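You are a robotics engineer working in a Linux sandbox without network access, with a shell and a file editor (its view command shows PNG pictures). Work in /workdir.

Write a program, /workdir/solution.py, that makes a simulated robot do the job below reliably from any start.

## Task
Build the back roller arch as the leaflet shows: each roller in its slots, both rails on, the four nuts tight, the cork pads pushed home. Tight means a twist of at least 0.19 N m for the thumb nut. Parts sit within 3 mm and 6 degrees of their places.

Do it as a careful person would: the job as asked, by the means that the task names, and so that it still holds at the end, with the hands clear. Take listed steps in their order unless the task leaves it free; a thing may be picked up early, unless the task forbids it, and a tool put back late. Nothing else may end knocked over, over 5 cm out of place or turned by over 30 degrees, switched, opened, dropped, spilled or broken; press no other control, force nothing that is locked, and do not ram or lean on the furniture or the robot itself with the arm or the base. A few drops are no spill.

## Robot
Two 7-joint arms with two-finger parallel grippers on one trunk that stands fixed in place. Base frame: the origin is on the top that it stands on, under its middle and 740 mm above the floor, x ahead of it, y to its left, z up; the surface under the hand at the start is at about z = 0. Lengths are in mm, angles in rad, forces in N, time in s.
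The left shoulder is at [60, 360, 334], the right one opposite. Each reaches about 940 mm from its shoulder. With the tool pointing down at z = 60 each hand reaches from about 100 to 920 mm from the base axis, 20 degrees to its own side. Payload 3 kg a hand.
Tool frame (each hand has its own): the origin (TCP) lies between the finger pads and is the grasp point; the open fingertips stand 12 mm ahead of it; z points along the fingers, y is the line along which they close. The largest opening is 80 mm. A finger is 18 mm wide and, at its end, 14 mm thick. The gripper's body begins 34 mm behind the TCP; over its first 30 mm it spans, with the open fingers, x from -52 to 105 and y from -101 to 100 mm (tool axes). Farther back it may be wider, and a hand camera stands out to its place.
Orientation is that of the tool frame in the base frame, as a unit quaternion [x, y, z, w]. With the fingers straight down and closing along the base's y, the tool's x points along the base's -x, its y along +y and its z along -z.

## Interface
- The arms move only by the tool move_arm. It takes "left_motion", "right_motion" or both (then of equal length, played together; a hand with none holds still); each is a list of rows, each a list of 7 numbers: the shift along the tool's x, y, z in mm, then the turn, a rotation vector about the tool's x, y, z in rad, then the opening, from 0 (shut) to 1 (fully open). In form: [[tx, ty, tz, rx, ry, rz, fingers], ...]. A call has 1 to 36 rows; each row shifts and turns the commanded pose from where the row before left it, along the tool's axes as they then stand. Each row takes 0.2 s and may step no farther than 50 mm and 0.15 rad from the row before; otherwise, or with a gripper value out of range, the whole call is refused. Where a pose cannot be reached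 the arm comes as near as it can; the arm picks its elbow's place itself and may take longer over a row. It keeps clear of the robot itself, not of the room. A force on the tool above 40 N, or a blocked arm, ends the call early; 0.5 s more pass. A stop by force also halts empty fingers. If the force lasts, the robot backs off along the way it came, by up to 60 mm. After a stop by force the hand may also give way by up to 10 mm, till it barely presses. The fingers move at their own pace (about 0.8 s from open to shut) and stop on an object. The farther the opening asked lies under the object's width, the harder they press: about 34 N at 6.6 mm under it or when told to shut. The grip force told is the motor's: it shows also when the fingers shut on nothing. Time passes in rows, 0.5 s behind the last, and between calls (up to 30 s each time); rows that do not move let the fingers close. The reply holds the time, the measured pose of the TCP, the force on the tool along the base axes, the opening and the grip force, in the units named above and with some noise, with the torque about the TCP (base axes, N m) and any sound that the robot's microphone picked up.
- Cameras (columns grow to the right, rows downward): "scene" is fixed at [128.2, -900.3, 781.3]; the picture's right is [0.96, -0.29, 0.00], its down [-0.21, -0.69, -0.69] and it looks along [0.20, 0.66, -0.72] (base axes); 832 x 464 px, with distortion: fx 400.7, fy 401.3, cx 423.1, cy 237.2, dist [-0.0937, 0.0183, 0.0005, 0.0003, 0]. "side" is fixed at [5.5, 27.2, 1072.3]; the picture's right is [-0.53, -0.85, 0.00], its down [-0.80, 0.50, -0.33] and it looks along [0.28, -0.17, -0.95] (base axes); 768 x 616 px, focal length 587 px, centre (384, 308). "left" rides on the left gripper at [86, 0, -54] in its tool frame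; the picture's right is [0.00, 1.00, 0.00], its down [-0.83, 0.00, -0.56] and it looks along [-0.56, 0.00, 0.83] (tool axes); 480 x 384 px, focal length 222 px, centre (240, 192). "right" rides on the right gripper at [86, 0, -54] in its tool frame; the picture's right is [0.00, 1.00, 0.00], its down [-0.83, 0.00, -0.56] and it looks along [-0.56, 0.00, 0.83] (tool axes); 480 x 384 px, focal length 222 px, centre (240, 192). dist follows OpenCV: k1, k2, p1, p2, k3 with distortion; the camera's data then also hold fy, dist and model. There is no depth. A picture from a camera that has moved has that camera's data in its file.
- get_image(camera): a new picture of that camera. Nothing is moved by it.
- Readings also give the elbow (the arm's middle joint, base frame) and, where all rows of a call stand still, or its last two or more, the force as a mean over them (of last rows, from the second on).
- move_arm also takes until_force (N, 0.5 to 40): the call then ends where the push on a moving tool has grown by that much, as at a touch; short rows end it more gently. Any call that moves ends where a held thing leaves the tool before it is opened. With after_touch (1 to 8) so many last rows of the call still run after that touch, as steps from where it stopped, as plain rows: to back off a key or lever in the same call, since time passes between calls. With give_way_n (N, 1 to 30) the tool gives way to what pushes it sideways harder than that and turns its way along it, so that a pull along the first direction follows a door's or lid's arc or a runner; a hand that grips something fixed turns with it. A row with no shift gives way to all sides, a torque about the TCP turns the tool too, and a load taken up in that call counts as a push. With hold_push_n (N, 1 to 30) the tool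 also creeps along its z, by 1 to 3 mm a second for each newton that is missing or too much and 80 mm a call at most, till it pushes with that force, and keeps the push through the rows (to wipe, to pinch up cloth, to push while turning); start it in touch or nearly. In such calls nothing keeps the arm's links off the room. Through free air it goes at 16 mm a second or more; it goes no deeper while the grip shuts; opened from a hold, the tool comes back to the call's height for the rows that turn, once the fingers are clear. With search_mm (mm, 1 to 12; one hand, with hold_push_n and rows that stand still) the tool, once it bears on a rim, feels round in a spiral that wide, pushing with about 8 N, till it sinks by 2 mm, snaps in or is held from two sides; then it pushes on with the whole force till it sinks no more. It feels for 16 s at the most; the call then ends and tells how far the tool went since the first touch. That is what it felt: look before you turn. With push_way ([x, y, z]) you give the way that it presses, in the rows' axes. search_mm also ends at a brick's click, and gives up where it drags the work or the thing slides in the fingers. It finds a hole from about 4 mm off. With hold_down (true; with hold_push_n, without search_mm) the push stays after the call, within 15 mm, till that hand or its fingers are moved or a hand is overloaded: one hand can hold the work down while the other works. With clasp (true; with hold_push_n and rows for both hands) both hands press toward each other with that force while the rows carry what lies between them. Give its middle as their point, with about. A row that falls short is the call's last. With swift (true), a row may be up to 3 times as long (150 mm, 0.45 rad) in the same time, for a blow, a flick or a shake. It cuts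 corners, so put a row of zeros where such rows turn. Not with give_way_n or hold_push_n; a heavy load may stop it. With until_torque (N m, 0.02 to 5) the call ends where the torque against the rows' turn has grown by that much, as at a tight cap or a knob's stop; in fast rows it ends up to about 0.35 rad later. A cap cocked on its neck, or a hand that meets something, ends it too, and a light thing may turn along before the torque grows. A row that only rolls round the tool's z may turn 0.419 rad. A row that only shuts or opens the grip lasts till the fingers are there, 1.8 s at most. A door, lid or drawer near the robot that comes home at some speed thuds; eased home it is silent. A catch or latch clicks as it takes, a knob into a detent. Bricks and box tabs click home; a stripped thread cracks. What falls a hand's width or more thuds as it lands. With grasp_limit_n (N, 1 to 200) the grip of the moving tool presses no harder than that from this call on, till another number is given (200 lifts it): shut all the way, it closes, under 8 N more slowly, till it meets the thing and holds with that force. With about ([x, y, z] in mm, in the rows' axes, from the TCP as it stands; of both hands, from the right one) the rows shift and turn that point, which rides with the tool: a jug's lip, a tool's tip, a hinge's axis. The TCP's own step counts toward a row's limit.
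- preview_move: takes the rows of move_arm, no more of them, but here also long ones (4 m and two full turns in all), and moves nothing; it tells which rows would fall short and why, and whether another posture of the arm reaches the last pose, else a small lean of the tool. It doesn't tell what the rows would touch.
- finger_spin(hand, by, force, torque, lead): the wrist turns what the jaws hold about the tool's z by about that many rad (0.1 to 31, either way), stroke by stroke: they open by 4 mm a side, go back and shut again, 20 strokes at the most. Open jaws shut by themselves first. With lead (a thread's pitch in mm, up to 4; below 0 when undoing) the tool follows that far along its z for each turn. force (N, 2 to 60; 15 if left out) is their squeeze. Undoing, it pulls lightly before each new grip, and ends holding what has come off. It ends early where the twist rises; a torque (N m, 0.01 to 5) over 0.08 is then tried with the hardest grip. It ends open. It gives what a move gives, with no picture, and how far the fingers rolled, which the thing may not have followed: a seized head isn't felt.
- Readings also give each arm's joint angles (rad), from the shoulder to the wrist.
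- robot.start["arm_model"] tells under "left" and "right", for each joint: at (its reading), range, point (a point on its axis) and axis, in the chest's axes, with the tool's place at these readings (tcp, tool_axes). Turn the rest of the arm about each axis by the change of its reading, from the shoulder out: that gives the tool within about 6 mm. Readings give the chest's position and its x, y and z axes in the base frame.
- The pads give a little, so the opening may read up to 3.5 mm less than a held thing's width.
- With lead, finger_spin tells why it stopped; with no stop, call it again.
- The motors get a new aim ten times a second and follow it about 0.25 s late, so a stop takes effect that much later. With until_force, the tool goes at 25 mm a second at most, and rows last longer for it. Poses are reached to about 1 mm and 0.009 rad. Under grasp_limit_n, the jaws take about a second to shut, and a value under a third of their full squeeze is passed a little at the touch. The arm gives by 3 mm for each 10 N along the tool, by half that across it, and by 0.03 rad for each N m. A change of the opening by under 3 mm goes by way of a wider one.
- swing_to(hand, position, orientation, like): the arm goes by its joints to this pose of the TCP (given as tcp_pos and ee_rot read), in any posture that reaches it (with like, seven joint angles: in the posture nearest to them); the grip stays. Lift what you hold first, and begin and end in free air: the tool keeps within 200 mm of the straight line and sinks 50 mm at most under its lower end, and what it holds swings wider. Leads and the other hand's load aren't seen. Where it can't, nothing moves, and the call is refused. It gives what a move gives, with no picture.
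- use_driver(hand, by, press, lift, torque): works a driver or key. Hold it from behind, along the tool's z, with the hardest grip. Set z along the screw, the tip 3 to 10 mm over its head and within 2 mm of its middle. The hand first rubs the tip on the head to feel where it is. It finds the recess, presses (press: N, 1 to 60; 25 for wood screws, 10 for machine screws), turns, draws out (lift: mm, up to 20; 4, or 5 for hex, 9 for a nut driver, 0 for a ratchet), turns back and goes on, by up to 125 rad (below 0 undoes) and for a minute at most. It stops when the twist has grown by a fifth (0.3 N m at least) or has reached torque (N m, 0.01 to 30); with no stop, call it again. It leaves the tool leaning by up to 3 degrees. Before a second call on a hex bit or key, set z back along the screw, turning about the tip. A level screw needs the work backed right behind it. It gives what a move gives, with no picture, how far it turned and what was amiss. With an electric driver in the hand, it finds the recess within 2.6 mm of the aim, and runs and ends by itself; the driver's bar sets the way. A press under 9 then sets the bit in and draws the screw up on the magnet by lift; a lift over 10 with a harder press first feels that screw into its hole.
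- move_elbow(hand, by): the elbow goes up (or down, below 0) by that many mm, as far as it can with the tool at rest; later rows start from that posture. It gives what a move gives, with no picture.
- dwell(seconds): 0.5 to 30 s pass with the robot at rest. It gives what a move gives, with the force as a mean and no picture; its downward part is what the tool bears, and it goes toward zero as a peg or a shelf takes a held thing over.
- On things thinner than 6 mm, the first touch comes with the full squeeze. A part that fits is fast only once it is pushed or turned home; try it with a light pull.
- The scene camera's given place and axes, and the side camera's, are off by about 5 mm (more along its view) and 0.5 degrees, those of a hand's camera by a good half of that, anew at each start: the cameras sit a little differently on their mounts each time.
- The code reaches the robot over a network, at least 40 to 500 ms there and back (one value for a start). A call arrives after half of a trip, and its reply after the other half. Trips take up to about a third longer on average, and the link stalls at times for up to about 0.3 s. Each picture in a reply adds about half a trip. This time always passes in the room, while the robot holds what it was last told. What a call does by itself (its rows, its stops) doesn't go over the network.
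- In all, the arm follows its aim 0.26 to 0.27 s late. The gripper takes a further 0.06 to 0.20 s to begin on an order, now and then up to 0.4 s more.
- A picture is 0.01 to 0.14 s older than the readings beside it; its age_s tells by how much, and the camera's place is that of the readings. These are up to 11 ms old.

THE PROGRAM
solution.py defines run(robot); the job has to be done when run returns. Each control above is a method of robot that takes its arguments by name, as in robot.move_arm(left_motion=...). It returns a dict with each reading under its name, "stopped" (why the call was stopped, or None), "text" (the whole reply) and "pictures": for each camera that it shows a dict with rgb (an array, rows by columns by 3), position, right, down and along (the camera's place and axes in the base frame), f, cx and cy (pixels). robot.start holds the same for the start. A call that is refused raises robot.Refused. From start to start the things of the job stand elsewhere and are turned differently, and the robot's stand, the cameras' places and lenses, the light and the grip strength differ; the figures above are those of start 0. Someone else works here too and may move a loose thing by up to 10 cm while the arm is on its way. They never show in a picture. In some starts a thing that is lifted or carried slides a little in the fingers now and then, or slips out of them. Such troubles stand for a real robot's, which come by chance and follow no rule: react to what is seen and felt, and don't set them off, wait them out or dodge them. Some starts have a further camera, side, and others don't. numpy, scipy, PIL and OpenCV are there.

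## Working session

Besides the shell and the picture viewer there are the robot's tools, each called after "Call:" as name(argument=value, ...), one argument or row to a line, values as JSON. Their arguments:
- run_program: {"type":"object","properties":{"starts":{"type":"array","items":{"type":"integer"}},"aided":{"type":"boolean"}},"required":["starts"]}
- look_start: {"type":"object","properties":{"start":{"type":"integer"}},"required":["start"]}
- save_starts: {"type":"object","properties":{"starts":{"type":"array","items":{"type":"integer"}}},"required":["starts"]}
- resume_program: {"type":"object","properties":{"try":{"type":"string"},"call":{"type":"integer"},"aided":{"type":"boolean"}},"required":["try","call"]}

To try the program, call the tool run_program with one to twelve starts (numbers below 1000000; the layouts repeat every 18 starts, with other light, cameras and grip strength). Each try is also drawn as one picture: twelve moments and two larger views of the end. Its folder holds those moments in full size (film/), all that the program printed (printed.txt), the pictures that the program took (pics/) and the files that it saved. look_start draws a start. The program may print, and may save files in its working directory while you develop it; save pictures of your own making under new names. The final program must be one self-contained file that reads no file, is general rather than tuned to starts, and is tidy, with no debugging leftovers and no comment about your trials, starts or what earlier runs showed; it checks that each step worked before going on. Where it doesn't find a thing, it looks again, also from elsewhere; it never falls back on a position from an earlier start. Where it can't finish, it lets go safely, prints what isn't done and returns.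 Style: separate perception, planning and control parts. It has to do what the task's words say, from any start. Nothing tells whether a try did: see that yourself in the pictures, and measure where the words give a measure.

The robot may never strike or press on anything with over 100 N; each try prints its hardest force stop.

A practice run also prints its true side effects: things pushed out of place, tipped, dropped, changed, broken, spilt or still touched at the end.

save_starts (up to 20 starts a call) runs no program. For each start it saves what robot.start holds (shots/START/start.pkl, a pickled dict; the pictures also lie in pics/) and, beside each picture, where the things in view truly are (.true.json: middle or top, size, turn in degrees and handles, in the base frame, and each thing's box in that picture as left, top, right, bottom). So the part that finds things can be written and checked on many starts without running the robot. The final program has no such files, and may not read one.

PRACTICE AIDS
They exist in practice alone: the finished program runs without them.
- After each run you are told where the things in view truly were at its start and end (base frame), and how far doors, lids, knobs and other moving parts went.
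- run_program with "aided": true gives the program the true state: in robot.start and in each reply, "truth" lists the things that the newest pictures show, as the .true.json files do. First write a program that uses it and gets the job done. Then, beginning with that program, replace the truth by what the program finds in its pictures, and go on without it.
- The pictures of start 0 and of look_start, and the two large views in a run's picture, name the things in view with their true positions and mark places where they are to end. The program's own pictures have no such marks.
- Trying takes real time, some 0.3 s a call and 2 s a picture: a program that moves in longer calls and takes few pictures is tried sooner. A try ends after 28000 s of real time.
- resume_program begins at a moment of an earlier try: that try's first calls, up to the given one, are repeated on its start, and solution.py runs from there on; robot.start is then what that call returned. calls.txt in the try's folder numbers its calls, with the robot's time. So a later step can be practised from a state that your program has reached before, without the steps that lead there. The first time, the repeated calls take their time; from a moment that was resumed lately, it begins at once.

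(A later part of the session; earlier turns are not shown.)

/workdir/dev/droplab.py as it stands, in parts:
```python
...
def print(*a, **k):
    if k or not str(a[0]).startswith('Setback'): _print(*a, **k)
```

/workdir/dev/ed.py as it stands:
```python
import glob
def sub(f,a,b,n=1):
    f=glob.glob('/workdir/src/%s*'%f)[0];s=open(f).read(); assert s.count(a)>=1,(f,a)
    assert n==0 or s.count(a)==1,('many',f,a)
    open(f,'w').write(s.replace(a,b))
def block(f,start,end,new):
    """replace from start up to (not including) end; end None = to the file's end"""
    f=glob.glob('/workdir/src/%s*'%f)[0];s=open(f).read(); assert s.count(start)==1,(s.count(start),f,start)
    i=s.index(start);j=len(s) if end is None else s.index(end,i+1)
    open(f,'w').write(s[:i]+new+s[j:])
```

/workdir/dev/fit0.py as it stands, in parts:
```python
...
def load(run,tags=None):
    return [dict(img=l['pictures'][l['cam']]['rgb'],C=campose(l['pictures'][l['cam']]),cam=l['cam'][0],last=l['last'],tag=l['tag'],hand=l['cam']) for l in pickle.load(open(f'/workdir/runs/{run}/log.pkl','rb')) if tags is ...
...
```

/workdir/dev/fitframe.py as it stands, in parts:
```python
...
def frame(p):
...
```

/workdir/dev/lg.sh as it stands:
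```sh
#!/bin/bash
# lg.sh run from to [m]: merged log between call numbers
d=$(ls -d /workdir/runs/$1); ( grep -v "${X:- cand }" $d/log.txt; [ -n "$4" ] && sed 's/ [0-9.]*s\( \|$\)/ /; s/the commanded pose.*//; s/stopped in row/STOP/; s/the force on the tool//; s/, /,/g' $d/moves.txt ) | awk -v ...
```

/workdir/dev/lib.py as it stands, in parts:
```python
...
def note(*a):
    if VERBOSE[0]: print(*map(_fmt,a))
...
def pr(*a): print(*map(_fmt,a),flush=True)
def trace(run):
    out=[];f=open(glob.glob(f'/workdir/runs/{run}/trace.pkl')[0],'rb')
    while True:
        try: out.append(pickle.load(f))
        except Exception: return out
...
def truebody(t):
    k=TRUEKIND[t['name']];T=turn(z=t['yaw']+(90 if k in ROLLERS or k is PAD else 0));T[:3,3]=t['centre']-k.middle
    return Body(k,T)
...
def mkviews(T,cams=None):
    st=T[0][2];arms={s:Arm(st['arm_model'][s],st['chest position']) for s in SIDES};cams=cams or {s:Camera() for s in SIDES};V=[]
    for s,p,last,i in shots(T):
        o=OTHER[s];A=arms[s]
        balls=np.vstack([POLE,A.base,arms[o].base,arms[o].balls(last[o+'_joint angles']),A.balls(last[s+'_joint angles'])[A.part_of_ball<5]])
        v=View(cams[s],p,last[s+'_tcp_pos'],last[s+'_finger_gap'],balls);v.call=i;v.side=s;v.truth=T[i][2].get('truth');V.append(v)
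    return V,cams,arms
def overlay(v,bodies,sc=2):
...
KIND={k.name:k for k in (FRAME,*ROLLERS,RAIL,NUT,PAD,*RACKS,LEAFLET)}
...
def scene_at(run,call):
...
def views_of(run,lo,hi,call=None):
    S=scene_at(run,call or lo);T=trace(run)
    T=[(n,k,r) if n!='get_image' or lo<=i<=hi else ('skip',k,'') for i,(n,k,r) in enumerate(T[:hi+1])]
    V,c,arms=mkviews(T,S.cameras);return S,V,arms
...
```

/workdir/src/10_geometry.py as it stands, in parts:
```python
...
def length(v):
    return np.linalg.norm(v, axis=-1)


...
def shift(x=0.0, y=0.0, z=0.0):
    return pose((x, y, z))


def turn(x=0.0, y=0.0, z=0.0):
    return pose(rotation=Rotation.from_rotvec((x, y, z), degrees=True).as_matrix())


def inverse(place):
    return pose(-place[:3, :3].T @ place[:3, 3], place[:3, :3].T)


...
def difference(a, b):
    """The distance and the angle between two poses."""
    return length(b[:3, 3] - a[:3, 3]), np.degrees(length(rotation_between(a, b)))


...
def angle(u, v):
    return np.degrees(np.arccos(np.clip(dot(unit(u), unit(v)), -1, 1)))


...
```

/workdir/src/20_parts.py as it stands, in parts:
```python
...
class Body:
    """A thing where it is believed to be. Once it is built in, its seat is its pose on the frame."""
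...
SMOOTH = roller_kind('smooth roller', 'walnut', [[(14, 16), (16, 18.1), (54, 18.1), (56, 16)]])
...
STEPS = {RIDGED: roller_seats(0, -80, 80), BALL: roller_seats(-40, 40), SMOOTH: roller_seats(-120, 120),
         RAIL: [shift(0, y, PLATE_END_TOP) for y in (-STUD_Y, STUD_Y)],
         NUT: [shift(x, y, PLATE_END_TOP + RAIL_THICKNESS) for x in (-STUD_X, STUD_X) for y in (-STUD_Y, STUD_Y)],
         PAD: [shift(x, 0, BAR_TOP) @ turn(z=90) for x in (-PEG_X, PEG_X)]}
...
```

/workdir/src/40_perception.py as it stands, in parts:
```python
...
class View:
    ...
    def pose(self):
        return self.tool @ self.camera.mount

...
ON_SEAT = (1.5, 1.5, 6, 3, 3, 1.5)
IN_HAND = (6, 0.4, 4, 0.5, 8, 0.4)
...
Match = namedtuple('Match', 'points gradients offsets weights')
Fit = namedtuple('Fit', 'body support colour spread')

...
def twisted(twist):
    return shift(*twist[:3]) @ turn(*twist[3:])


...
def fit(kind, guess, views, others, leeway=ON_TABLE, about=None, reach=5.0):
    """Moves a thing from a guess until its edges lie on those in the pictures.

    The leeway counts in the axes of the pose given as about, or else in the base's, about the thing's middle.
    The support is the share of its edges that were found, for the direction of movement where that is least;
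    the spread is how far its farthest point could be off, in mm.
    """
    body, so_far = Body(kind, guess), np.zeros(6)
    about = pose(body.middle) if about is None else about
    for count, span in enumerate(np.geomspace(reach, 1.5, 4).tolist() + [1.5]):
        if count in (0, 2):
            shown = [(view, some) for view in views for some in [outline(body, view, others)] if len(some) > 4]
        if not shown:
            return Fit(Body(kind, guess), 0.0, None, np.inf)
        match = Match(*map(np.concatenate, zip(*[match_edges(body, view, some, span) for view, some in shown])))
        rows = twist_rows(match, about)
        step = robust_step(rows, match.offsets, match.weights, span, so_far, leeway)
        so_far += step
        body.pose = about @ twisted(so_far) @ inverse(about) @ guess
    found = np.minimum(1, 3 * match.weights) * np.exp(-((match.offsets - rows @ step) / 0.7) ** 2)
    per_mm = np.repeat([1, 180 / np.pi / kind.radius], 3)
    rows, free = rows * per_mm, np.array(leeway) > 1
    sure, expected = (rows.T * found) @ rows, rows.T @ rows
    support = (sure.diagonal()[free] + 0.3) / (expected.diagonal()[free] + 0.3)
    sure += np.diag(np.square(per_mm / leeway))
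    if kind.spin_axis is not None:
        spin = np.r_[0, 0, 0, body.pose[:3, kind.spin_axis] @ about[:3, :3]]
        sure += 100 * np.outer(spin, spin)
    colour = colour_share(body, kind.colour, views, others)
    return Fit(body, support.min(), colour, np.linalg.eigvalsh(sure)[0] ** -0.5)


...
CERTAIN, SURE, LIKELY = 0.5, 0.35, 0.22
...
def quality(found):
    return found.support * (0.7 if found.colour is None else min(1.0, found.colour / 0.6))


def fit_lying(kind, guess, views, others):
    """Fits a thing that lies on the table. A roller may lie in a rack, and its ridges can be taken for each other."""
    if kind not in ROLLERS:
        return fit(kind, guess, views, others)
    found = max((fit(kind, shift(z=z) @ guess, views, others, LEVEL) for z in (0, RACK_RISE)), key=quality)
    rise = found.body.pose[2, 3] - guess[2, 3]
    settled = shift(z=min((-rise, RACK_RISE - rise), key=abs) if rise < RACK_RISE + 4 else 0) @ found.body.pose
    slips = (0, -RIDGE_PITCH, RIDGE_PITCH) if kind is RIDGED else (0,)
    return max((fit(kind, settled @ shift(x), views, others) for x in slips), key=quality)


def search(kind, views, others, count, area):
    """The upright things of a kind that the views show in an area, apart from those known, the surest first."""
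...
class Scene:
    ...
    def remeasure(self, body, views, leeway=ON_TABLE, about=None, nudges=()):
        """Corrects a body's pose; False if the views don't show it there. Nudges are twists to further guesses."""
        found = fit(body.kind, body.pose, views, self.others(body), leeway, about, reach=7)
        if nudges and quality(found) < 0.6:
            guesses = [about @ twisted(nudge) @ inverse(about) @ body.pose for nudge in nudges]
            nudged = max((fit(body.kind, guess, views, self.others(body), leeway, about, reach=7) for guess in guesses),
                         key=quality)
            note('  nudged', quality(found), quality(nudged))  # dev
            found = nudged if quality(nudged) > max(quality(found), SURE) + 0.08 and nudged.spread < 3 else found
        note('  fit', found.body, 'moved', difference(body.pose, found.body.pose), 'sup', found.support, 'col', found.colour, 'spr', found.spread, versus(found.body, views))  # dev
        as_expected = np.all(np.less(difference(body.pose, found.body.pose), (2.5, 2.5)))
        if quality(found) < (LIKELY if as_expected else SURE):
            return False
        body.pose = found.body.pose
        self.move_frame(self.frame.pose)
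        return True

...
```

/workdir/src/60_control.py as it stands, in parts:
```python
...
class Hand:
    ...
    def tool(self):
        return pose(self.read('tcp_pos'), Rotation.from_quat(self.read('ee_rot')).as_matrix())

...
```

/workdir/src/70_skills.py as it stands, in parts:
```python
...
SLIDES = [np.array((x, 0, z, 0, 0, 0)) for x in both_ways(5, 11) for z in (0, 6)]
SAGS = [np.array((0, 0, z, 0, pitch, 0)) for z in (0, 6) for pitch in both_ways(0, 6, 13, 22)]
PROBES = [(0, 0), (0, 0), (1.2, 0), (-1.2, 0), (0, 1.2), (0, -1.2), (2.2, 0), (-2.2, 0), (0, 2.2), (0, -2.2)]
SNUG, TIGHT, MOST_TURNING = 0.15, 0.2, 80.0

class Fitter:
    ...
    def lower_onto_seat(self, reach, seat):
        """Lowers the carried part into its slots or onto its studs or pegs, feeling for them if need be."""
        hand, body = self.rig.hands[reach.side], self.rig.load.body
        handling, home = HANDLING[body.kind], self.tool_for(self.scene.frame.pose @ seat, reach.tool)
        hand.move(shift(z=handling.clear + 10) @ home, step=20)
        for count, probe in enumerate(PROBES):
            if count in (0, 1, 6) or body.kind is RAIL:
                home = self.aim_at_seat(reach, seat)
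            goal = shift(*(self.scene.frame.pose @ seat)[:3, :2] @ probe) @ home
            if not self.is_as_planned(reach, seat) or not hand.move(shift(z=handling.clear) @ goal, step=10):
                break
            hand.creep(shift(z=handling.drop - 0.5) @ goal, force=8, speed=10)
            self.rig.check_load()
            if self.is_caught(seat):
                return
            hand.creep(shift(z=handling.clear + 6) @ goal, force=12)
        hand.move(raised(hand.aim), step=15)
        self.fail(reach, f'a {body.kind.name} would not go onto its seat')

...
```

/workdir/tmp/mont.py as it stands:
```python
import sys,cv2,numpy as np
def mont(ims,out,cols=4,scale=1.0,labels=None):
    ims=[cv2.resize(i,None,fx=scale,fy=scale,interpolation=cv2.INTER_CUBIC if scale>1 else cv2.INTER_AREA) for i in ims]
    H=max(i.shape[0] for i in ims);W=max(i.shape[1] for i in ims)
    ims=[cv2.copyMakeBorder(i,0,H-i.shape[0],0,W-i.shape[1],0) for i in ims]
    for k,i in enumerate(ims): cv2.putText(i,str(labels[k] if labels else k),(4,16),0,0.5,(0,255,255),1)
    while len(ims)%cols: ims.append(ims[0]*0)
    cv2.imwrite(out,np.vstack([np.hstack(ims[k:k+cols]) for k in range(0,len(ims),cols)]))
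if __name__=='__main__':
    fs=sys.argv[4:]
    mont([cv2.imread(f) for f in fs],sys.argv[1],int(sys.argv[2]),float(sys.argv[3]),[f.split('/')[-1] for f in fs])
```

```bash
cd /workdir/dev && sed -n '27,36p' lib.py && grep -n "^def quality" -A4 ../src/40_perception.py && cat > t56.py <<'EOF'
from lib import *
ims=[]
def P(x,y,z,a,b,c): return pose((x,y,z),Rotation.from_euler('ZYX',(a,b,c),degrees=True).as_matrix())
for run,call,bad,good in (('032_start138',229,P(354.7,-50.8,77.4,-175.4,11.3,16.5),P(354,-50,82,-179,0,16)),('032_start140',200,P(282.2,-65.4,72.7,-168.4,1.6,8.2),P(288,-62,80,-167,0,8)),('032_start142',220,P(336,-302,78.7,4.1,6.6,8.3),P(336,-303,82,3,0,8))):
    S,V,arms=views_of(run,call,call);v=V[0]
    if not ims: print([t for t in v.truth if 'smooth' in t['name']][0])
    ims+=[overlay(v,[Body(SMOOTH,bad)],2)[:,280:680]]
cv2.imwrite('../tmp/m.png',np.hstack(ims))
EOF
python3 t56.py
```

```text
def truebody(t):
    k=TRUEKIND[t['name']];T=turn(z=t['yaw']+(90 if k in ROLLERS or k is PAD else 0));T[:3,3]=t['centre']-k.middle
    return Body(k,T)
def truths(T):
    d={}
    for n,k,r in T:
        if isinstance(r,dict):
            for t in r.get('truth',[]):
                if t['name'] in TRUEKIND: d[t['name'],tuple(np.round(np.array(t['centre'])/1))]=truebody(t)
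    return list(d.values())
353:def quality(found):
354-    return found.support * (0.7 if found.colour is None else min(1.0, found.colour / 0.6))
355-
356-
357-def fit_lying(kind, guess, views, others):
{'name': 'smooth roller', 'centre': [354.0, -50.0, 82.0], 'size': [36.0, 148.0, 36.0], 'yaw': 91.0, 'tilt': 15, 'foot_top_z': [60.0, 104.0]}
```

View /workdir/tmp/m.png

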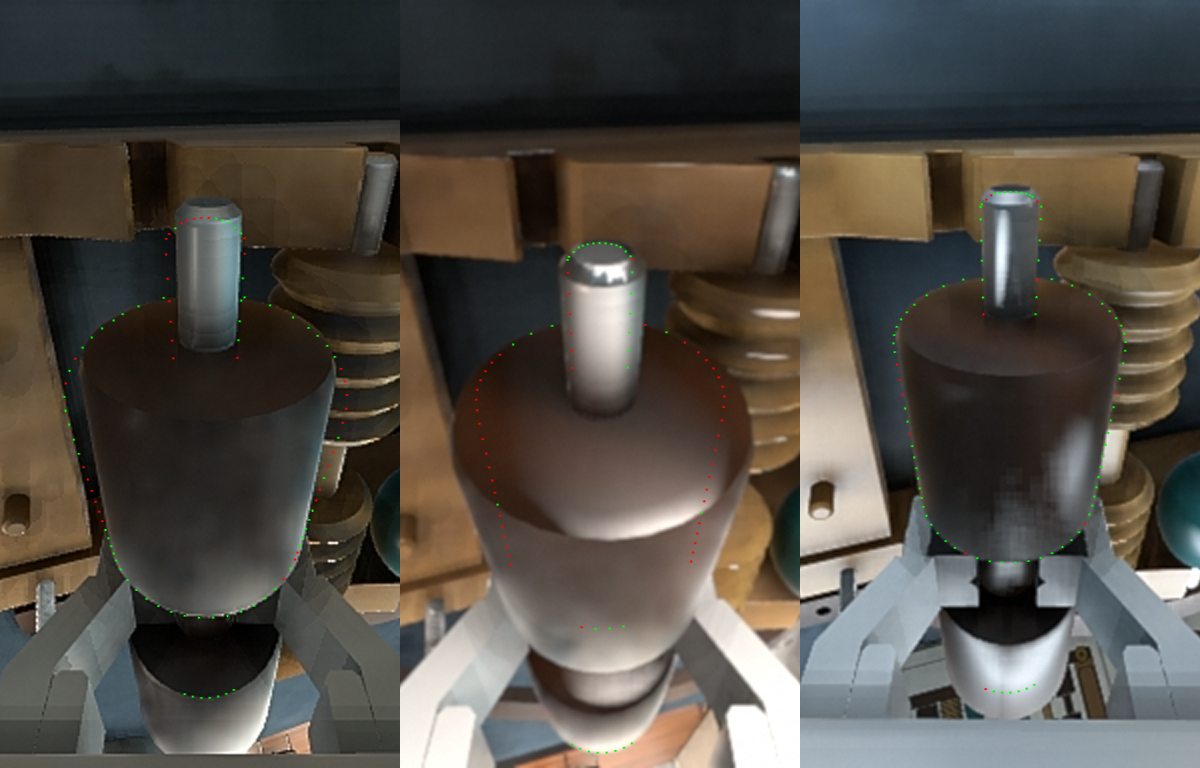

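```bash
cd /workdir/dev && cat > e1.py <<'EOF'
from ed import *
sub('40', "Fit = namedtuple('Fit', 'body support colour spread')", "Fit = namedtuple('Fit', 'body share support colour spread')")
sub('40', "return Fit(Body(kind, guess), 0.0, None, np.inf)", "return Fit(Body(kind, guess), 0.0, 0.0, None, np.inf)")
sub('40', "return Fit(body, support.min(), colour,", "return Fit(body, found.mean(), support.min(), colour,")
sub('40', """    The support is the share of its edges that were found, for the direction of movement where that is least;
    the spread is how far its farthest point could be off, in mm.""", """    The share tells how many of its edges were found; the support is the same for the direction of movement where
    that is least; the spread is how far its farthest point could be off, in mm.""")
EOF
python3 e1.py; rm e1.py; grep -n "Fit(" ../src/*.py; cat > t57.py <<'EOF'
from lib import *
import re
out=[]
for d in sorted(glob.glob('/workdir/runs/'+sys.argv[1])):
    run=d.split('/')[-1];calls={}
    for l in open(d+'/log.txt'):
        m=re.match(r'\d+ #(\d+)\s+fit (\w+ roller|cork pad)<(\S+) (\S+) (\S+)\|',l)
        if m and float(m[5])>75 and (m[2]=='smooth roller' or int(m[1])%3==0): calls[int(m[1])]=m[2]
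        elif m and m[2]=='cork pad' and float(m[5])>45: calls[int(m[1])]=m[2]
    T=trace(run);T=[(n,k,r) if n!='get_image' or i in calls else ('skip',k,'') for i,(n,k,r) in enumerate(T)]
    V,c,arms=mkviews(T,scene_at(run,300).cameras)
    for v in V:
        S=scene_at(run,v.call-1);K=KIND[calls[v.call]]
        ts=[t for t in v.truth if t['name']==K.name and length(v.tool[:3,3]-t['centre'])<30]
        if not ts: continue
        t=ts[0];b=truebody(t);others=[o for o in S.bodies if o.seat is not None or o is S.frame]
        r=np.radians(t.get('tilt',0));extra=t['foot_top_z'][1]-t['foot_top_z'][0]-t['size'][2]*(abs(np.cos(r))+abs(np.sin(r))) if 'foot_top_z' in t else 0
        rows=[]
        for n in [np.zeros(6)]+SAGS+SLIDES:
            f=fit(K,v.tool@twisted(n)@inverse(v.tool)@b.pose,[v],others,IN_HAND,v.tool,reach=7)
            rows.append((length(f.body.middle-t['centre']),angle(f.body.pose[:3,0],b.pose[:3,0]),f.share,f.support,-1 if f.colour is None else f.colour,f.spread,quality(f)))
        out.append((run,v.call,K.name,extra,np.array(rows)))
pickle.dump(out,open('/workdir/tmp/inhand%s.pkl'%sys.argv[2],'wb'));print(len(out))
EOF
(timeout 560 python3 t57.py '031*' a & timeout 560 python3 t57.py '032*' b; wait)
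```

```text
../src/40_perception.py:212:            return Fit(Body(kind, guess), 0.0, 0.0, None, np.inf)
../src/40_perception.py:228:    return Fit(body, found.mean(), support.min(), colour, np.linalg.eigvalsh(sure)[0] ** -0.5)
147
167
```

```bash
cd /workdir/dev && cat > t58.py <<'EOF'
from lib import *
D=sum((pickle.load(open('/workdir/tmp/inhand%s.pkl'%s,'rb')) for s in 'ab'),[])
for name in sorted({d[2] for d in D}):
    E=[d for d in D if d[2]==name]
    good=lambda R:(R[:,0]<2.5)&(R[:,1]<3.5)
    first=np.array([d[4][0] for d in E]);g=good(first)
    pr(name,len(E),'first good',g.mean())
    for j,n in ((2,'share'),(3,'sup'),(5,'spr'),(6,'q')): pr('  ',n,np.percentile(first[g,j],(0,5,25,50,95)))
    bad=np.vstack([d[4][(d[4][:,0]>3.5)|(d[4][:,1]>5)] for d in E if good(d[4])[0]])
    for j,n in ((2,'share'),(3,'sup'),(6,'q')): pr('   bad',n,np.percentile(bad[:,j],(50,90,99,100)))
    for n,f in (('q',lambda R:R[:,6]),('share',lambda R:R[:,2]),('prod',lambda R:np.sqrt(R[:,2]*R[:,3])),('min',lambda R:np.minimum(R[:,2],R[:,3]))):
        w=[]
        for d in E:
            R=d[4]
            if not good(R)[0]: continue
            s=f(R);k=np.argmax(s)
            if (R[k,0]>3.5 or R[k,1]>5): w.append(round(s[k]-s[0],2))
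        pr('   rule',n,'wrong wins',sorted(w))
    pr('  firstbad',[(d[0][-3:],d[1],d[4][0][:4].round(2)) for d in E if not good(d[4])[0]][:6])
EOF
python3 t58.py
```

```text
ball roller 32 first good 1.00
   share [0.72 0.81 0.89 0.92 0.95]
   sup [0.69 0.74 0.87 0.92 0.94]
   spr [0.53 0.53 2.4  3.24 3.48]
   q [0.69 0.74 0.87 0.92 0.94]
   bad share [0.36 0.66 0.83 0.87]
   bad sup [0.27 0.61 0.79 0.86]
   bad q [0.26 0.61 0.79 0.86]
   rule q wrong wins []
   rule share wrong wins []
   rule prod wrong wins []
   rule min wrong wins []
  firstbad []
cork pad 119 first good 1.00
   share [0.73 0.79 0.86 0.88 0.93]
   sup [0.34 0.52 0.71 0.78 0.91]
   spr [0.4  0.42 0.47 0.52 1.22]
   q [0.34 0.52 0.71 0.78 0.91]
   bad share [0.47 0.66 0.75 0.83]
   bad sup [0.34 0.54 0.73 0.8 ]
   bad q [0.34 0.54 0.73 0.8 ]
   rule q wrong wins [0.04 0.09]
   rule share wrong wins []
   rule prod wrong wins []
   rule min wrong wins [0.02]
  firstbad []
ridged roller 56 first good 1.00
   share [0.75 0.83 0.88 0.91 0.95]
   sup [0.62 0.79 0.87 0.9  0.94]
   spr [0.28 0.29 0.3  0.31 0.5 ]
   q [0.62 0.79 0.87 0.9  0.94]
   bad share [0.44 0.63 0.73 0.77]
   bad sup [0.42 0.58 0.68 0.74]
   bad q [0.41 0.58 0.68 0.74]
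   rule q wrong wins []
   rule share wrong wins []
   rule prod wrong wins []
   rule min wrong wins []
  firstbad []
smooth roller 107 first good 0.97
   share [0.26 0.66 0.82 0.86 0.92]
   sup [0.17 0.49 0.77 0.84 0.91]
   spr [0.32 0.34 1.39 1.51 1.96]
   q [0.01 0.32 0.61 0.8  0.91]
   bad share [0.45 0.62 0.72 0.9 ]
   bad sup [0.29 0.53 0.7  0.91]
   bad q [0.25 0.45 0.59 0.82]
   rule q wrong wins [0.02 0.07 0.08 0.11 0.12 0.22 0.32 0.54]
   rule share wrong wins [0.06 0.16 0.48 0.58]
   rule prod wrong wins [0.04 0.17 0.50 0.60]
   rule min wrong wins [0.05 0.18 0.52 0.62]
  firstbad [[130 267 [1.36 4.32 0.74 0.76]] [135 192 [2.52 1.29 0.77 0.72]] [159 213 [1.79 4.72 0.51 0.57]]]
```

```bash
cd /workdir/dev && cat > t59.py <<'EOF'
from lib import *
D=sum((pickle.load(open('/workdir/tmp/inhand%s.pkl'%s,'rb')) for s in 'ab'),[])
for d in D:
    R=d[4];k=np.argmax(R[:,2])
    if 'smooth' in d[2] and (R[k,0]>3 or R[k,1]>4 or R[0,2]<0.68): pr(d[0],d[1],'extra',d[3],R[0].round(2),R[k].round(2))
EOF
python3 t59.py
```

```text
031_start129 291 extra 19.39 [1.91 3.07 0.55 0.51 0.58 2.51 0.49] [ 3.38 17.73  0.61  0.52 -1.    0.44  0.36]
031_start130 267 extra 2.31 [1.36 4.32 0.74 0.76 0.83 1.37 0.76] [1.36 4.32 0.74 0.76 0.83 1.37 0.76]
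032_start138 233 extra 25.86 [ 0.68  1.04  0.42  0.38 -1.    0.45  0.26] [ 0.38 11.89  0.9   0.89  0.39  1.57  0.58]
032_start138 236 extra 25.86 [0.43 1.21 0.33 0.28 0.01 0.54 0.01] [ 0.88 10.62  0.9   0.86  0.36  1.47  0.51]
032_start154 227 extra 2.00 [0.52 2.14 0.26 0.17 0.5  2.84 0.15] [8.59 2.85 0.42 0.36 0.51 2.06 0.31]
032_start159 189 extra 4.05 [0.93 1.83 0.55 0.27 0.74 2.06 0.27] [1.37 1.7  0.83 0.86 0.75 1.65 0.86]
032_start159 210 extra 0.05 [0.57 1.65 0.65 0.43 0.61 1.85 0.43] [1.18 2.04 0.78 0.79 0.56 1.77 0.75]
032_start159 213 extra 3.05 [ 1.79  4.72  0.51  0.57 -1.    0.72  0.4 ] [1.39 1.52 0.75 0.78 0.71 1.67 0.78]
```

```bash
cd /workdir/dev && cat > t60.py <<'EOF'
import glob,re,sys,collections
C=collections.defaultdict(list)
for pat in sys.argv[1:]:
  for d in sorted(glob.glob('/workdir/runs/'+pat)):
    k=None;n=0
    for l in list(open(d+'/log.txt'))+['0 #0 PLAN x y<']:
        m=re.search(r'PLAN \w+ ([\w ]+)<',l)
        if m:
            if n: C[k].append((n,d[-3:]+last))
            k=m[1];n=0
        if 'lowered' in l: n+=1;last=l.split()[1]
for k,v in C.items(): print(k,len(v),[x for x in v if x[0]>1])
EOF
python3 t60.py '031*' '032*' '026*'; python3 - <<'EOF'
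import pickle,numpy as np
D=sum((pickle.load(open('/workdir/tmp/inhand%s.pkl'%s,'rb')) for s in 'ab'),[])
for name in sorted({d[2] for d in D}):
    F=np.array([d[4][0] for d in D if d[2]==name]);print(name,np.percentile(F[:,0],(50,75,90,97)).round(2),np.percentile(F[:,1],(50,75,90,97)).round(2))
EOF
cd ..; grep -h "fit" runs/03[12]*/log.txt runs/026*/log.txt | python3 -c "
import sys,re
for l in sys.stdin:
    m=re.match(r'\d+ #(\d+)\s+fit ([\w ]+)<(\S+) (\S+) (\S+)\|.*moved \[(\S+) (\S+)\]',l)
    if m and m[2]!='rail' and float(m[5])>75 and (float(m[6])>2.2 or float(m[7])>3.5): print(re.sub(r'<.*>|  +',' ',l.strip())[:150])
"
```

```text
ridged roller 108 []
ball roller 72 [(2, '140#172')]
smooth roller 74 [(2, '126#209')]
rail 72 [(2, '130#403'), (2, '133#269')]
thumb nut 144 [(2, '126#452'), (3, '133#448'), (2, '138#515'), (3, '138#692'), (2, '141#617'), (3, '146#598'), (2, '149#442'), (2, '150#598'), (6, 't78#400'), (2, 't78#604'), (10, 't82#581'), (10, 't82#622'), (2, 't82#832'), (2, 't85#564'), (2, 't87#460'), (10, 't94#396')]
cork pad 64 [(2, '128#708'), (3, '128#776'), (2, '132#928'), (2, '139#701'), (2, '139#774'), (5, '140#817'), (4, '142#910'), (4, '143#727'), (2, '146#885'), (4, '150#951'), (3, '155#931'), (2, '155#989'), (2, 't78#809'), (2, 't78#846'), (2, 't85#753'), (2, 't87#741'), (2, 't88#685')]
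ball roller [0.66 0.9  1.06 1.32] [0.6  0.81 1.15 1.43]
cork pad [0.55 0.72 0.86 0.97] [0.37 0.6  0.85 1.93]
ridged roller [0.66 0.81 0.99 1.12] [0.23 0.34 0.46 0.66]
smooth roller [0.95 1.24 1.47 1.91] [0.54 0.78 1.64 2.42]
298 #176 fit ball roller  moved [2.67 3.56] sup 0.59 col 0.87 spr 0.61 ERR [ 0.1 0.1 -2.8] yaw 0.2 tilt 32
336 #202 fit smooth roller  moved [1.88 5.10] sup 0.83 col 0.41 spr 1.83 ERR [-1.3 0.4 0.9] yaw -1.7 tilt 17
916 #519 fit thumb nut  moved [2.40 0.05] sup 0.83 col 0.95 spr 0.27 ERR [-0.6 -0.2 -0. ] yaw 0.0 tilt 1
1632 #890 fit cork pad  moved [3.27 1.66] sup 0.84 col 1.00 spr 0.53 ERR [-0.3 0.5 0.1] yaw 0.5 tilt 2
1252 #698 fit cork pad  moved [5.13 0.93] sup 0.68 col 1.00 spr 0.51 ERR [ 0.2 0.3 -0.6] yaw 0.0 tilt 1
492 #288 fit smooth roller  moved [0.67 7.51] sup 0.55 col 0.81 spr 2.44 ERR [ 0.1 -1. 3.8] yaw 1.7 tilt 1
498 #291 fit smooth roller  moved [4.85 8.19] sup 0.83 col 0.70 spr 1.55 ERR [ 0.5 0.5 -0.4] yaw 4.8 tilt 32
1586 #822 fit cork pad  moved [4.21 0.15] sup 0.72 col 1.00 spr 0.51 ERR [ 0.3 0. -0.2] yaw -0.1 tilt 0
1650 #965 fit cork pad  moved [4.84 2.87] sup 0.87 col 1.00 spr 0.50 ERR [-0.4 -0.2 0.1] yaw 0.4 tilt 3
928 #435 fit thumb nut  moved [2.79 1.58] sup 0.93 col 0.92 spr 0.29 ERR [ 1.1 -0.6 0.4] yaw 0.0 tilt 2
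952 #563 fit thumb nut  moved [2.98 0.83] sup 0.86 col 0.91 spr 0.30 ERR [-0.2 0.5 0.1] yaw 0.0 tilt 0
358 #229 fit smooth roller  moved [4.38 11.62] sup 0.70 col None spr 0.37 ERR [ 0.7 -0.8 -4.6] yaw 3.6 tilt 15
325 #214 fit smooth roller  moved [11.03 0.98] sup 0.57 col 0.63 spr 2.13 ERR [-12.4 -0.2 -0.4] yaw 0.1 tilt 17
748 #446 fit thumb nut  moved [3.79 0.21] sup 0.83 col 0.87 spr 0.28 ERR [-0.4 -0.1 -0.6] yaw 0.0 tilt 0
919 #535 fit thumb nut  moved [3.43 0.51] sup 0.86 col 0.25 spr 0.29 ERR [ 0.6 -0.2 -0.1] yaw 0.0 tilt 0
1060 #607 fit thumb nut  moved [3.09 0.32] sup 0.88 col 0.75 spr 0.29 ERR [ 0.2 -0.2 -1. ] yaw 0.0 tilt 0
399 #220 fit smooth roller  moved [3.05 7.16] sup 0.76 col 0.52 spr 0.39 ERR [ 0. 1. -3.3] yaw 1.1 tilt 9
1656 #894 fit cork pad  moved [3.20 1.31] sup 0.62 col 1.00 spr 1.30 ERR [-1.4 1. -1.7] yaw -0.8 tilt 0
1321 #755 fit cork pad  moved [3.79 1.62] sup 0.62 col 1.00 spr 1.42 ERR [-1.7 -1.6 -2.7] yaw 0.4 tilt 0
1839 #978 fit cork pad  moved [3.68 2.66] sup 0.87 col 1.00 spr 0.61 ERR [-0.1 -0.3 0.5] yaw -0.4 tilt 2
1432 #836 fit cork pad  moved [2.22 1.23] sup 0.78 col 1.00 spr 0.58 ERR [-0.1 0.2 0.1] yaw -0.3 tilt 1
1306 #625 fit thumb nut  moved [4.20 0.11] sup 0.93 col 0.64 spr 0.29 ERR [-0.3 0.6 -0.1] yaw 0.0 tilt 0
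1025 #545 fit thumb nut  moved [1.24 4.54] sup 0.51 col 0.81 spr 0.28 ERR [-0.6 4.1 -3.9] yaw 0.0 tilt 45
255 #139 fit ball roller  moved [3.69 1.10] sup 0.86 col 0.79 spr 3.19 ERR [-0.6 0.1 0.6] yaw -0.5 tilt 6
715 #396 fit thumb nut  moved [4.31 0.14] sup 0.91 col 0.91 spr 0.29 ERR [ 0.3 -0.2 0.2] yaw 0.0 tilt 0
866 #546 fit thumb nut  moved [2.91 0.57] sup 0.91 col 0.76 spr 0.28 ERR [ 0.4 -0.9 0.3] yaw 0.0 tilt 1
```

```bash
cd /workdir && for a in "032_start140 790 825" "032_start142 885 915" "032_start143 705 735" "032_start150 930 955"; do echo == $a; dev/lg.sh $a | grep -E "lowered|fit pad|pressed|PLAN" | cut -c1-130; done
```

```text
== 032_start140 790 825
#798 fit pad<339.5 -344.3 130.7|-169.2 0.3 -0.4> [0.47 0.32] sup 0.90 s 0.62 ERR [-0.5 -0.4 -0.2]
#801 fit pad<339.6 -344.1 52.4|-169.3 -0.0 0.1> [0.27 0.20] sup 0.85 s 0.82 ERR [-0.4 -0. 0.5]
#803 lowered [8.45] True
#806 fit pad<339.9 -344.5 48.2|-169.5 -0.3 -0.0> [0.17 0.22] sup 0.79 s 0.82 ERR [-0. 0.5 0.4] yaw -0.5 tilt 0
#808 lowered [9.48] True
#811 lowered [10.08] True
#814 lowered [8.58] True
#817 lowered [4.68] False
#825 pressed -0.43 [0.3 0.7 1.4]
== 032_start142 885 915
#894 fit pad<335.2 -350.1 128.1|-177.8 -1.5 0.3> [3.20 1.31] sup 0.62 s 1.30 ERR [-1.4 1. -1.7] yaw -0.8 tilt 0
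#897 fit pad<341.4 -351.5 53.9|-178.1 1.7 0.1> [2.54 1.84] sup 0.80 s 1.70 ERR [-0.1 0.5 -1. ] yaw -1.1 tilt 1
#899 lowered [8.07] True
#902 fit pad<338.2 -353.0 48.3|-177.9 0.0 0.1> [0.56 0.13] sup 0.85 s 1.80 ERR [ 0.2 0. -0.5] yaw -0.9 tilt 0
#904 lowered [8.5] True
#907 lowered [9.2] True
#910 lowered [3.59] False
== 032_start143 705 735
#711 fit pad<323.3 -12.9 130.5|-176.0 -0.3 0.3> [0.37 0.44] sup 0.73 s 0.46 ERR [-0.6 0.2 -0.4]
#714 fit pad<326.1 -12.7 52.6|-175.6 0.5 0.0> [0.33 0.69] sup 0.39 s 0.52 ERR [-0.1 0.3 -0.3] yaw -0.6 tilt 0
#716 lowered [9.33] True
#719 fit pad<324.5 -12.5 47.4|-175.6 -0.3 0.0> [0.05 0.14] sup 0.55 s 0.48 ERR [ 0.6 0.5 -0.4] yaw -0.6 tilt 1
#721 lowered [8.72] True
#724 lowered [8.92] True
#727 lowered [4.71] False
#735 pressed -0.43 [-0.4 0.1 0.3]
== 032_start150 930 955
#935 fit pad<323.6 -121.0 130.4|0.7 -0.1 -0.1> [0.82 0.11] sup 0.66 s 0.51 ERR [-0.4 0.1 -0.5]
#938 fit pad<321.2 -120.2 51.7|0.8 -0.4 -0.2> [0.22 0.39] sup 0.76 s 0.50 ERR [-0.9 -0.1 -0.2]
#940 lowered [8.64] True
#943 fit pad<322.1 -120.5 47.0|0.9 0.0 0.1> [0.06 0.18] sup 0.81 s 0.50 ERR [-0.9 0.5 0.1]
#945 lowered [9.13] True
#948 lowered [9.93] True
#951 lowered [4.03] False
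```

```bash
cd /workdir/dev && cat > e1.py <<'EOF'
from ed import *
sub('40', """        if nudges and quality(found) < 0.6:
""", """        if nudges and agreement(found) < 0.72:
""")
sub('40', """                         key=quality)
            note('  nudged', quality(found), quality(nudged))  # dev
            found = nudged if quality(nudged) > max(quality(found), SURE) + 0.08 and nudged.spread < 3 else found
""", """                         key=agreement)
            note('  nudged', agreement(found), agreement(nudged))  # dev
            if agreement(nudged) > agreement(found) + 0.08 and nudged.share > 0.55 and quality(nudged) > SURE:
                found = nudged
""")
sub('40', """difference(body.pose, found.body.pose), 'sup', found.support""", """difference(body.pose, found.body.pose), 'sh', found.share, 'sup', found.support""")
sub('40', """def quality(found):
""", '''def agreement(found):
    """How well a fit's edges match, to choose between poses of a thing that is known to be there."""
    return np.sqrt(found.share * found.support)


def quality(found):
    """How sure it is that the thing is there."""
''')
sub('70', """PROBES = [(0, 0), (0, 0), (1.2, 0), (-1.2, 0), (0, 1.2), (0, -1.2), (2.2, 0), (-2.2, 0), (0, 2.2), (0, -2.2)]
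""", """PROBES = 2 * [(0, 0)] + [radius * turn(z=first + yaw)[:2, 0] for radius, first in ((1.2, 0), (1.6, 45), (2.2, 0))
                         for yaw in (0, 180, 90, 270)]
""")
sub('70', "if count in (0, 1, 6) or", "if count in (0, 1, 6, 10) or")
EOF
python3 e1.py; rm e1.py; cat > t61.py <<'EOF'
from lib import *
import re,collections
C=collections.defaultdict(list)
for d in sorted(glob.glob('/workdir/runs/'+sys.argv[1])):
    run=d.split('/')[-1];calls={};prev=None
    for l in open(d+'/log.txt'):
        if 'seat error' in l and prev: calls[int(prev[1])]=(prev[2],np.array([float(prev[i]) for i in (3,4,5)]))
        prev=re.match(r'\d+ #(\d+)\s+fit ([\w ]+)<(\S+) (\S+) (\S+)\|',l)
    T=trace(run);T=[(n,k,r) if n!='get_image' or i in calls or i+2 in calls else ('skip',k,'') for i,(n,k,r) in enumerate(T)]
    V,c,arms=mkviews(T,scene_at(run,300).cameras)
    for call,(name,at) in calls.items():
        S=scene_at(run,call);K=KIND[name];vs=[v for v in V if call-2<=v.call<=call]
        place=min((S.frame.pose@s for s in STEPS[K]),key=lambda p:length(p[:3,3]-at))
        others=[o for o in S.bodies if (o.seat is not None or o is S.frame) and length(o.pose[:3,3]-place[:3,3])>3]
        fs=[fit(K,shift(z=z)@place,vs,others,ON_SEAT,place,reach=7) for z in (0,5,10,17)]
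        bad=[f for f in fs if difference(f.body.pose,place)[0]>3]
        b=max(bad,key=agreement,default=None)
        C[name].append((fs[0].share,fs[0].support,agreement(fs[0]),b.share if b else 0,(agreement(b) if b else 0)-agreement(fs[0]),(quality(b) if b else 0)-quality(fs[0])))
for k,v in C.items():
    v=np.array(v);pr(k,len(v))
    for j,n in enumerate(('share','sup','agr','badshare','badlead','badlead q')): pr('   ',n,np.percentile(v[:,j],(0,5,50,95,100)))
EOF
timeout 570 python3 t61.py '032*'
```

```text
ridged roller 36
    share [0.67 0.71 0.81 0.85 0.86]
    sup [0.6  0.62 0.74 0.82 0.86]
    agr [0.63 0.66 0.78 0.83 0.86]
    badshare [0.25 0.28 0.38 0.58 0.61]
    badlead [-0.55 -0.52 -0.4  -0.25 -0.23]
    badlead q [-0.59 -0.54 -0.44 -0.27 -0.23]
ball roller 24
    share [0.64 0.69 0.79 0.88 0.89]
    sup [0.51 0.58 0.71 0.78 0.88]
    agr [0.57 0.65 0.74 0.82 0.88]
    badshare [0.27 0.31 0.47 0.64 0.66]
    badlead [-0.6  -0.53 -0.38 -0.14 -0.11]
    badlead q [-0.65 -0.59 -0.37 -0.15 -0.13]
smooth roller 27
    share [0.52 0.66 0.76 0.82 0.86]
    sup [0.47 0.52 0.66 0.78 0.84]
    agr [0.5  0.6  0.71 0.79 0.85]
    badshare [0.26 0.27 0.36 0.7  0.87]
    badlead [-0.53 -0.51 -0.42 -0.05  0.02]
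    badlead q [-0.59 -0.57 -0.41 -0.06  0.02]
rail 36
    share [0.48 0.69 0.78 0.83 0.86]
    sup [0.41 0.47 0.68 0.78 0.86]
    agr [0.48 0.58 0.71 0.8  0.86]
    badshare [0.   0.   0.44 0.72 0.82]
    badlead [-0.77 -0.75 -0.3   0.    0.  ]
    badlead q [-0.76 -0.68 -0.34 -0.    0.  ]
thumb nut 50
    share [0.51 0.59 0.72 0.79 0.8 ]
    sup [0.4  0.5  0.65 0.74 0.76]
    agr [0.45 0.54 0.68 0.76 0.77]
    badshare [0.17 0.19 0.25 0.34 0.44]
    badlead [-0.58 -0.54 -0.44 -0.29 -0.23]
    badlead q [-0.64 -0.6  -0.45 -0.3  -0.21]
cork pad 30
    share [0.6  0.63 0.78 0.89 0.92]
    sup [0.49 0.5  0.67 0.83 0.85]
    agr [0.54 0.56 0.73 0.86 0.88]
    badshare [0.   0.   0.29 0.45 0.48]
    badlead [-0.88 -0.78 -0.47 -0.29 -0.22]
    badlead q [-0.85 -0.72 -0.49 -0.23 -0.17]
```

```bash
cd /workdir && sed -i 's/nudged.share > 0.55/nudged.share > 0.5/' src/40_perception.py && grep -h -B2 "passed its limit" runs/032*/moves.txt | cut -c1-150; grep -B4 -A1 "no way" runs/032_start139/log.txt | cut -c1-200;  grep -B3 -A1 "SETBACK" runs/032_start141/log.txt | cut -c1-200
```

```text
1016 #579 move_ r 1 <417.7 -449.4 57.6|118.7 0.2 0.0> F [-0.6, -0.4, -0.9] M [0.01, 0.06, 0.02] gap 24.7 2.3s
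1019 #580 move_ r 16 <417.1 -449.3 57.2|13.0 0.1 0.1> F [-0.7, 1.1, -0.1] M [0.06, 0.05, -0.08] gap 24.7 5.1s stopped in row 9 (right hand): the torqu
1020 #581 move_ r 1 <417.3 -449.6 57.2|13.6 0.1 0.2> F [0.1, -0.1, -1.2] M [0.03, 0.03, -0.04] gap 31.8 1.6s stopped in row 1 (right hand): the force 
--
981 #558 move_ r 1 <387.0 -147.9 56.9|-156.9 0.1 0.0> F [1.3, -1.6, 0.6] M [-0.06, -0.02, 0.01] gap 24.7 1.1s
982 #559 move_ r 36 <387.0 -147.9 56.9|-159.3 0.1 0.0> F [-0.6, -1.0, -0.3] M [-0.03, -0.02, -0.11] gap 24.7 1.5s stopped in row 3 (right hand): the t
983 #560 move_ r 1 <387.0 -148.4 57.1|-158.8 0.2 -0.2> F [0.2, -0.6, 0.1] M [0.0, 0.01, 0.01] gap 34.6 1.0s stopped in row 1 (right hand): the force o
1308 #748 stray cork pad<623.8 195.2 0.0|-8.3 -0.0 -0.0> tilt 0.00 q0.84 s0.1 ERR [-0.2  0.2  0.2] yaw -0.3 tilt 0
1308 #748 PLAN Transfer cork pad<623.8 195.2 0.0|-8.3 -0.0 -0.0> left <623.8 195.2 14.3|-8.3 -0.0 -0.0> -> [-167.    0.] <322.5 -275.6 44.3|179.1 -0.0 -0.0> 2.65
1317 #753   fit cork pad<623.7 195.4 0.0|-8.2 -0.0 -0.0> moved [0.27 0.11] sup 0.74 col 1.00 spr 0.20 ERR [-0.3  0.4  0.2] yaw -0.2 tilt 0
1326 #759 no route left <322.5 -275.6 144.3|179.1 -0.0 -0.0>
1326 #759 SETBACK an arm found no way
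1326 #759 PLAN Transfer cork pad<623.5 196.1 50.6|-8.2 -0.0 -0.0> left None -> [-167.    0.] <322.0 -276.2 44.0|-1.0 0.0 0.0> 5.21
325 #214   nudged 0.43 0.57
325 #214   fit smooth roller<339.6 -405.2 137.6|-178.9 0.7 -16.0> moved [11.03 0.98] sup 0.57 col 0.63 spr 2.13 ERR [-12.4  -0.2  -0.4] yaw 0.1 tilt 17
325 #214   fit frame<348.3 -284.5 -0.0|-88.7 0.0 -0.0> moved [0.40 0.02] sup 0.70 col 0.78 spr 0.08 ERR [0.4 0.5 1.4] yaw 0.3 tilt 0
325 #214 SETBACK the frame or the part in the fingers has shifted
325 #214 PLAN Transfer smooth roller<339.6 -405.2 137.6|-178.9 0.7 -16.0> right None -> aside <491.5 -690.0 21.5|0.0 0.7 0.1> 9.45
--
385 #259 PLAN Transfer rail<190.9 -300.9 0.0|81.6 0.0 -0.0> left <199.6 -241.6 47.3|-98.4 -0.0 0.0> -> aside <240.0 0.0 50.3|-90.0 -0.0 0.0> 15.75
414 #265   fit rail<191.1 -301.6 -0.0|81.7 0.0 0.0> moved [0.79 0.05] sup 0.86 col 0.91 spr 0.32 ERR [ 0.1 -0.6 -0. ] yaw -0.3 tilt 0
426 #273 lost rail<229.5 -309.4 78.2|81.8 0.1 -0.2>
426 #273 SETBACK a rail slipped out of the fingers
439 #281   trace rail [ 198.   -294.42   26.02] 0.87
--
867 #503   seat error [0.95 0.94]
867 #503 PLAN Transfer thumb nut<413.1 -593.7 0.0|2.1 -0.0 0.0> right <413.1 -593.7 13.5|2.1 -0.0 0.0> -> [166.  66.] <417.8 -449.5 59.4|-88.5 0.0 -0.0> 1.73
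877 #508 lost thumb nut<413.1 -593.7 0.0|2.1 -0.0 0.0>
877 #508 SETBACK something has been moved
883 #514   fit long rack<295.2 -604.2 0.0|-89.9 -0.0 -0.0> moved [0.62 0.08] sup 0.30 col 0.98 spr 0.08 
```

```bash
cd /workdir && grep -h screwed runs/03[12]*/log.txt runs/026*/log.txt | awk '{print int($NF/2)*2, $(NF-2), $(NF-1)}' | sort -n | uniq -c; grep -h screwed runs/03[12]*/log.txt | awk '{print int($4)}' | sort -n | uniq -c | tr '\n' ';'; echo; grep screwed runs/03[12]*/log.txt | awk '{print $NF, $1,$2}' | sort -n | head -3
```

```text
     14 20 True True
      7 22 True True
      8 24 True True
      5 26 True True
      9 28 True True
     18 32 True True
      1 34 False False
      1 34 True False
     11 34 True True
     19 36 True True
     16 38 True True
     10 40 True True
     14 42 True True
      8 44 True True
      3 37;      5 38;      6 39;     81 40;      1 68;
20.6 runs/031_start133/log.txt:1430 #642
20.6 runs/032_start141/log.txt:1031 #588
20.6 runs/032_start141/log.txt:1359 #748
```

```bash
cd /workdir && dev/lg.sh 032_start141 579 590 m | cut -c1-220; python3 - <<'EOF'
import pickle
f=open('/workdir/runs/032_start141/trace.pkl','rb')
for i in range(590):
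    r=pickle.load(f)
    if i in (580,584,588): print([l for l in r[2]['text'].split('\n') if not l.startswith(('left','right','truth','chest'))][:3])
EOF
grep -l "screwed 68" runs/03[12]*/log.txt; grep -B6 -A4 "screwed 68" runs/03[12]*/log.txt -h | cut -c1-160
```

```text
#579 move_ r 1 <417.7 -449.4 57.6|118.7 0.2 0.0> F [-0.6,-0.4,-0.9] M [0.01,0.06,0.02] gap 24.7 
#580 move_ r 16 <417.1 -449.3 57.2|13.0 0.1 0.1> F [-0.7,1.1,-0.1] M [0.06,0.05,-0.08] gap 24.7 STOP 9 (right hand): the torque grew by the amount asked; 
#581 move_ r 1 <417.3 -449.6 57.2|13.6 0.1 0.2> F [0.1,-0.1,-1.2] M [0.03,0.03,-0.04] gap 31.8 STOP 1 (right hand): passed its limit at 40 N (the readings are from after 
#582 move_ r 8 <417.0 -450.3 57.7|117.6 0.4 -0.1> F [-1.1,-1.0,0.1] M [0.02,0.02,0.0] gap 31.7 
#583 move_ r 1 <417.5 -450.2 58.1|117.6 0.4 0.0> F [2.5,1.2,0.9] M [-0.01,0.07,0.03] gap 24.4 
#584 move_ r 36 <417.2 -449.6 58.4|96.6 0.2 0.3> F [0.3,-0.3,0.0] M [-0.03,0.06,-0.04] gap 24.9 STOP 10 (right hand): the torque grew by the amount asked; 
#585 move_ r 1 <417.2 -449.6 58.4|96.6 0.2 0.3> F [0.4,-0.1,0.1] M [-0.03,-0.01,-0.03] gap 32.0 
#586 move_ r 4 <418.0 -449.4 57.4|117.9 -0.1 0.1> F [0.0,-0.1,0.5] M [0.0,-0.02,-0.02] gap 32.0 
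#587 move_ r 1 <417.6 -449.6 57.5|117.8 -0.1 0.1> F [-2.7,-0.8,0.6] M [0.0,-0.02,-0.04] gap 24.8 
#588 move_ r 3 <417.5 -449.0 57.4|49.0 -0.3 0.0> F [-4.6,1.3,1.2] M [0.0,-0.02,0.17] gap 24.9 
#588 screwed 40.00 [-3.60 0.40] True True 20.6
#589 move_ r 1 <417.5 -449.0 57.4|48.9 -0.3 0.0> F [-0.2,0.5,-1.1] M [-0.01,-0.02,0.03] gap 32.1 
#590 move_ r 7 <416.5 -448.6 117.1|48.9 -0.2 0.1> F [-0.2,0.6,0.5] M [-0.01,0.01,-0.02] gap 32.1 
['t: 1018.6', 'stopped in row 9 (right hand): the torque grew by the amount asked; the commanded pose is now the measured one']
['t: 1026.4', 'stops so far: 1, the hardest at 40 N', 'stopped in row 10 (right hand): the torque grew by the amount asked; the commanded pose is now the measured one']
['t: 1031.4', 'stops so far: 1, the hardest at 40 N']
runs/032_start150/log.txt
1588 #829 REFUSED swing_to it found no way there; nothing moved
1602 #834   fit thumb nut<260.9 -454.4 95.4|-74.4 -0.0 -0.1> moved [0.32 0.17] sup 0.86 col 0.75 spr 0.26 ERR [-0.   0.6 -0.1] yaw 0.0 tilt 0
1602 #834   fit frame<325.3 -287.5 -0.0|-89.1 0.0 0.0> moved [0.70 0.05] sup 0.79 col 0.86 spr 0.38 ERR [0.3 0.5 1.5] yaw -0.1 tilt 0
1604 #837   fit thumb nut<262.0 -455.3 64.5|-74.3 0.2 0.1> moved [0.31 0.14] sup 0.87 col 0.75 spr 0.26 ERR [-0.   0.7 -0. ] yaw 0.0 tilt 0
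1604 #837   fit frame<325.4 -287.5 -0.0|-89.1 0.0 0.0> moved [0.15 0.00] sup 0.78 col 0.84 spr 0.39 ERR [0.4 0.5 1.5] yaw -0.1 tilt 0
1607 #839   lowered [8.59] False
1748 #915   screwed 68.00 [-0.00 4.00] True True 44.0
1752 #919   fit frame<325.8 -287.7 -0.0|-89.2 0.0 0.0> moved [0.47 0.01] sup 0.48 col 0.86 spr 0.39 ERR [0.8 0.3 1.5] yaw -0.2 tilt 0
1752 #919   fit thumb nut<262.7 -454.5 37.9|-89.2 -1.2 -0.4> moved [1.02 1.28] sup 0.73 col 0.97 spr 1.17 ERR [0.8 0.6 1.4] yaw 0.0 tilt 0
1752 #919   seat error [1.02 1.28]
1752 #919 PLAN Transfer cork pad<120.0 150.0 0.0|120.0 0.0 0.0> right <120.0 150.0 14.3|120.0 -0.0 0.0> -> [-167.    0.] <323.4 -120.7 44.3|0.8 -0.0 0.0> 2.80
```

```bash
cd /workdir && cat > dev/t62.py <<'EOF'
import glob,re,sys,numpy as np
R=[]
for pat in sys.argv[1:]:
  for d in sorted(glob.glob('/workdir/runs/'+pat)):
    mv={l.split()[1]:l for l in open(d+'/moves.txt')};r=[]
    for l in open(d+'/log.txt'):
        if 'screwed' in l:
            m=re.search(r'M \[\S+ \S+ (\S+)\]',mv[l.split()[1]]);r.append(float(m[1]));g=float(l.split()[-1])
    if r: R.append((g,d[-3:],r))
for x in sorted(R): print(*x)
EOF
python3 dev/t62.py '031*' '032*'
```

```text
20.6 133 [-0.01, 0.1, 0.02, -0.01]
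20.6 141 [0.07, 0.17, 0.02, -0.03]
22.0 136 [0.12, 0.09, 0.0, 0.02]
22.9 130 [0.15, 0.02, 0.1, -0.01]
25.1 143 [-0.12, 0.07, -0.05, 0.01]
27.9 132 [0.07, 0.22, 0.17, 0.28]
28.6 129 [0.08, 0.09, 0.23, 0.09]
28.9 159 [0.03, -0.01, 0.34, 0.22]
32.5 140 [0.02, 0.2, 0.22, 0.16]
32.9 128 [0.18, 0.14, 0.24, 0.29]
32.9 135 [0.22, 0.01, 0.26, 0.14]
33.2 142 [0.25, 0.13, 0.2, 0.27]
33.7 138 [0.16, 0.14, 0.07, 0.06]
35.5 154 [0.26, 0.17, 0.34, 0.39]
35.9 131 [0.23, 0.01, 0.08, 0.08]
37.2 149 [0.22, 0.05, 0.22, 0.28]
37.8 127 [0.26, 0.24, 0.15, 0.23]
37.9 134 [0.14, 0.18, 0.13, 0.11]
40.3 155 [0.16, 0.17, 0.22, 0.2]
41.2 146 [0.32, 0.18, 0.07, 0.01]
42.9 139 [0.2, 0.27, 0.13, 0.39]
43.8 126 [0.09, 0.3, 0.07, 0.02]
44.0 150 [0.31, 0.36, 0.25, -0.06]
45.0 137 [0.29, 0.29, 0.11, 0.2]
```

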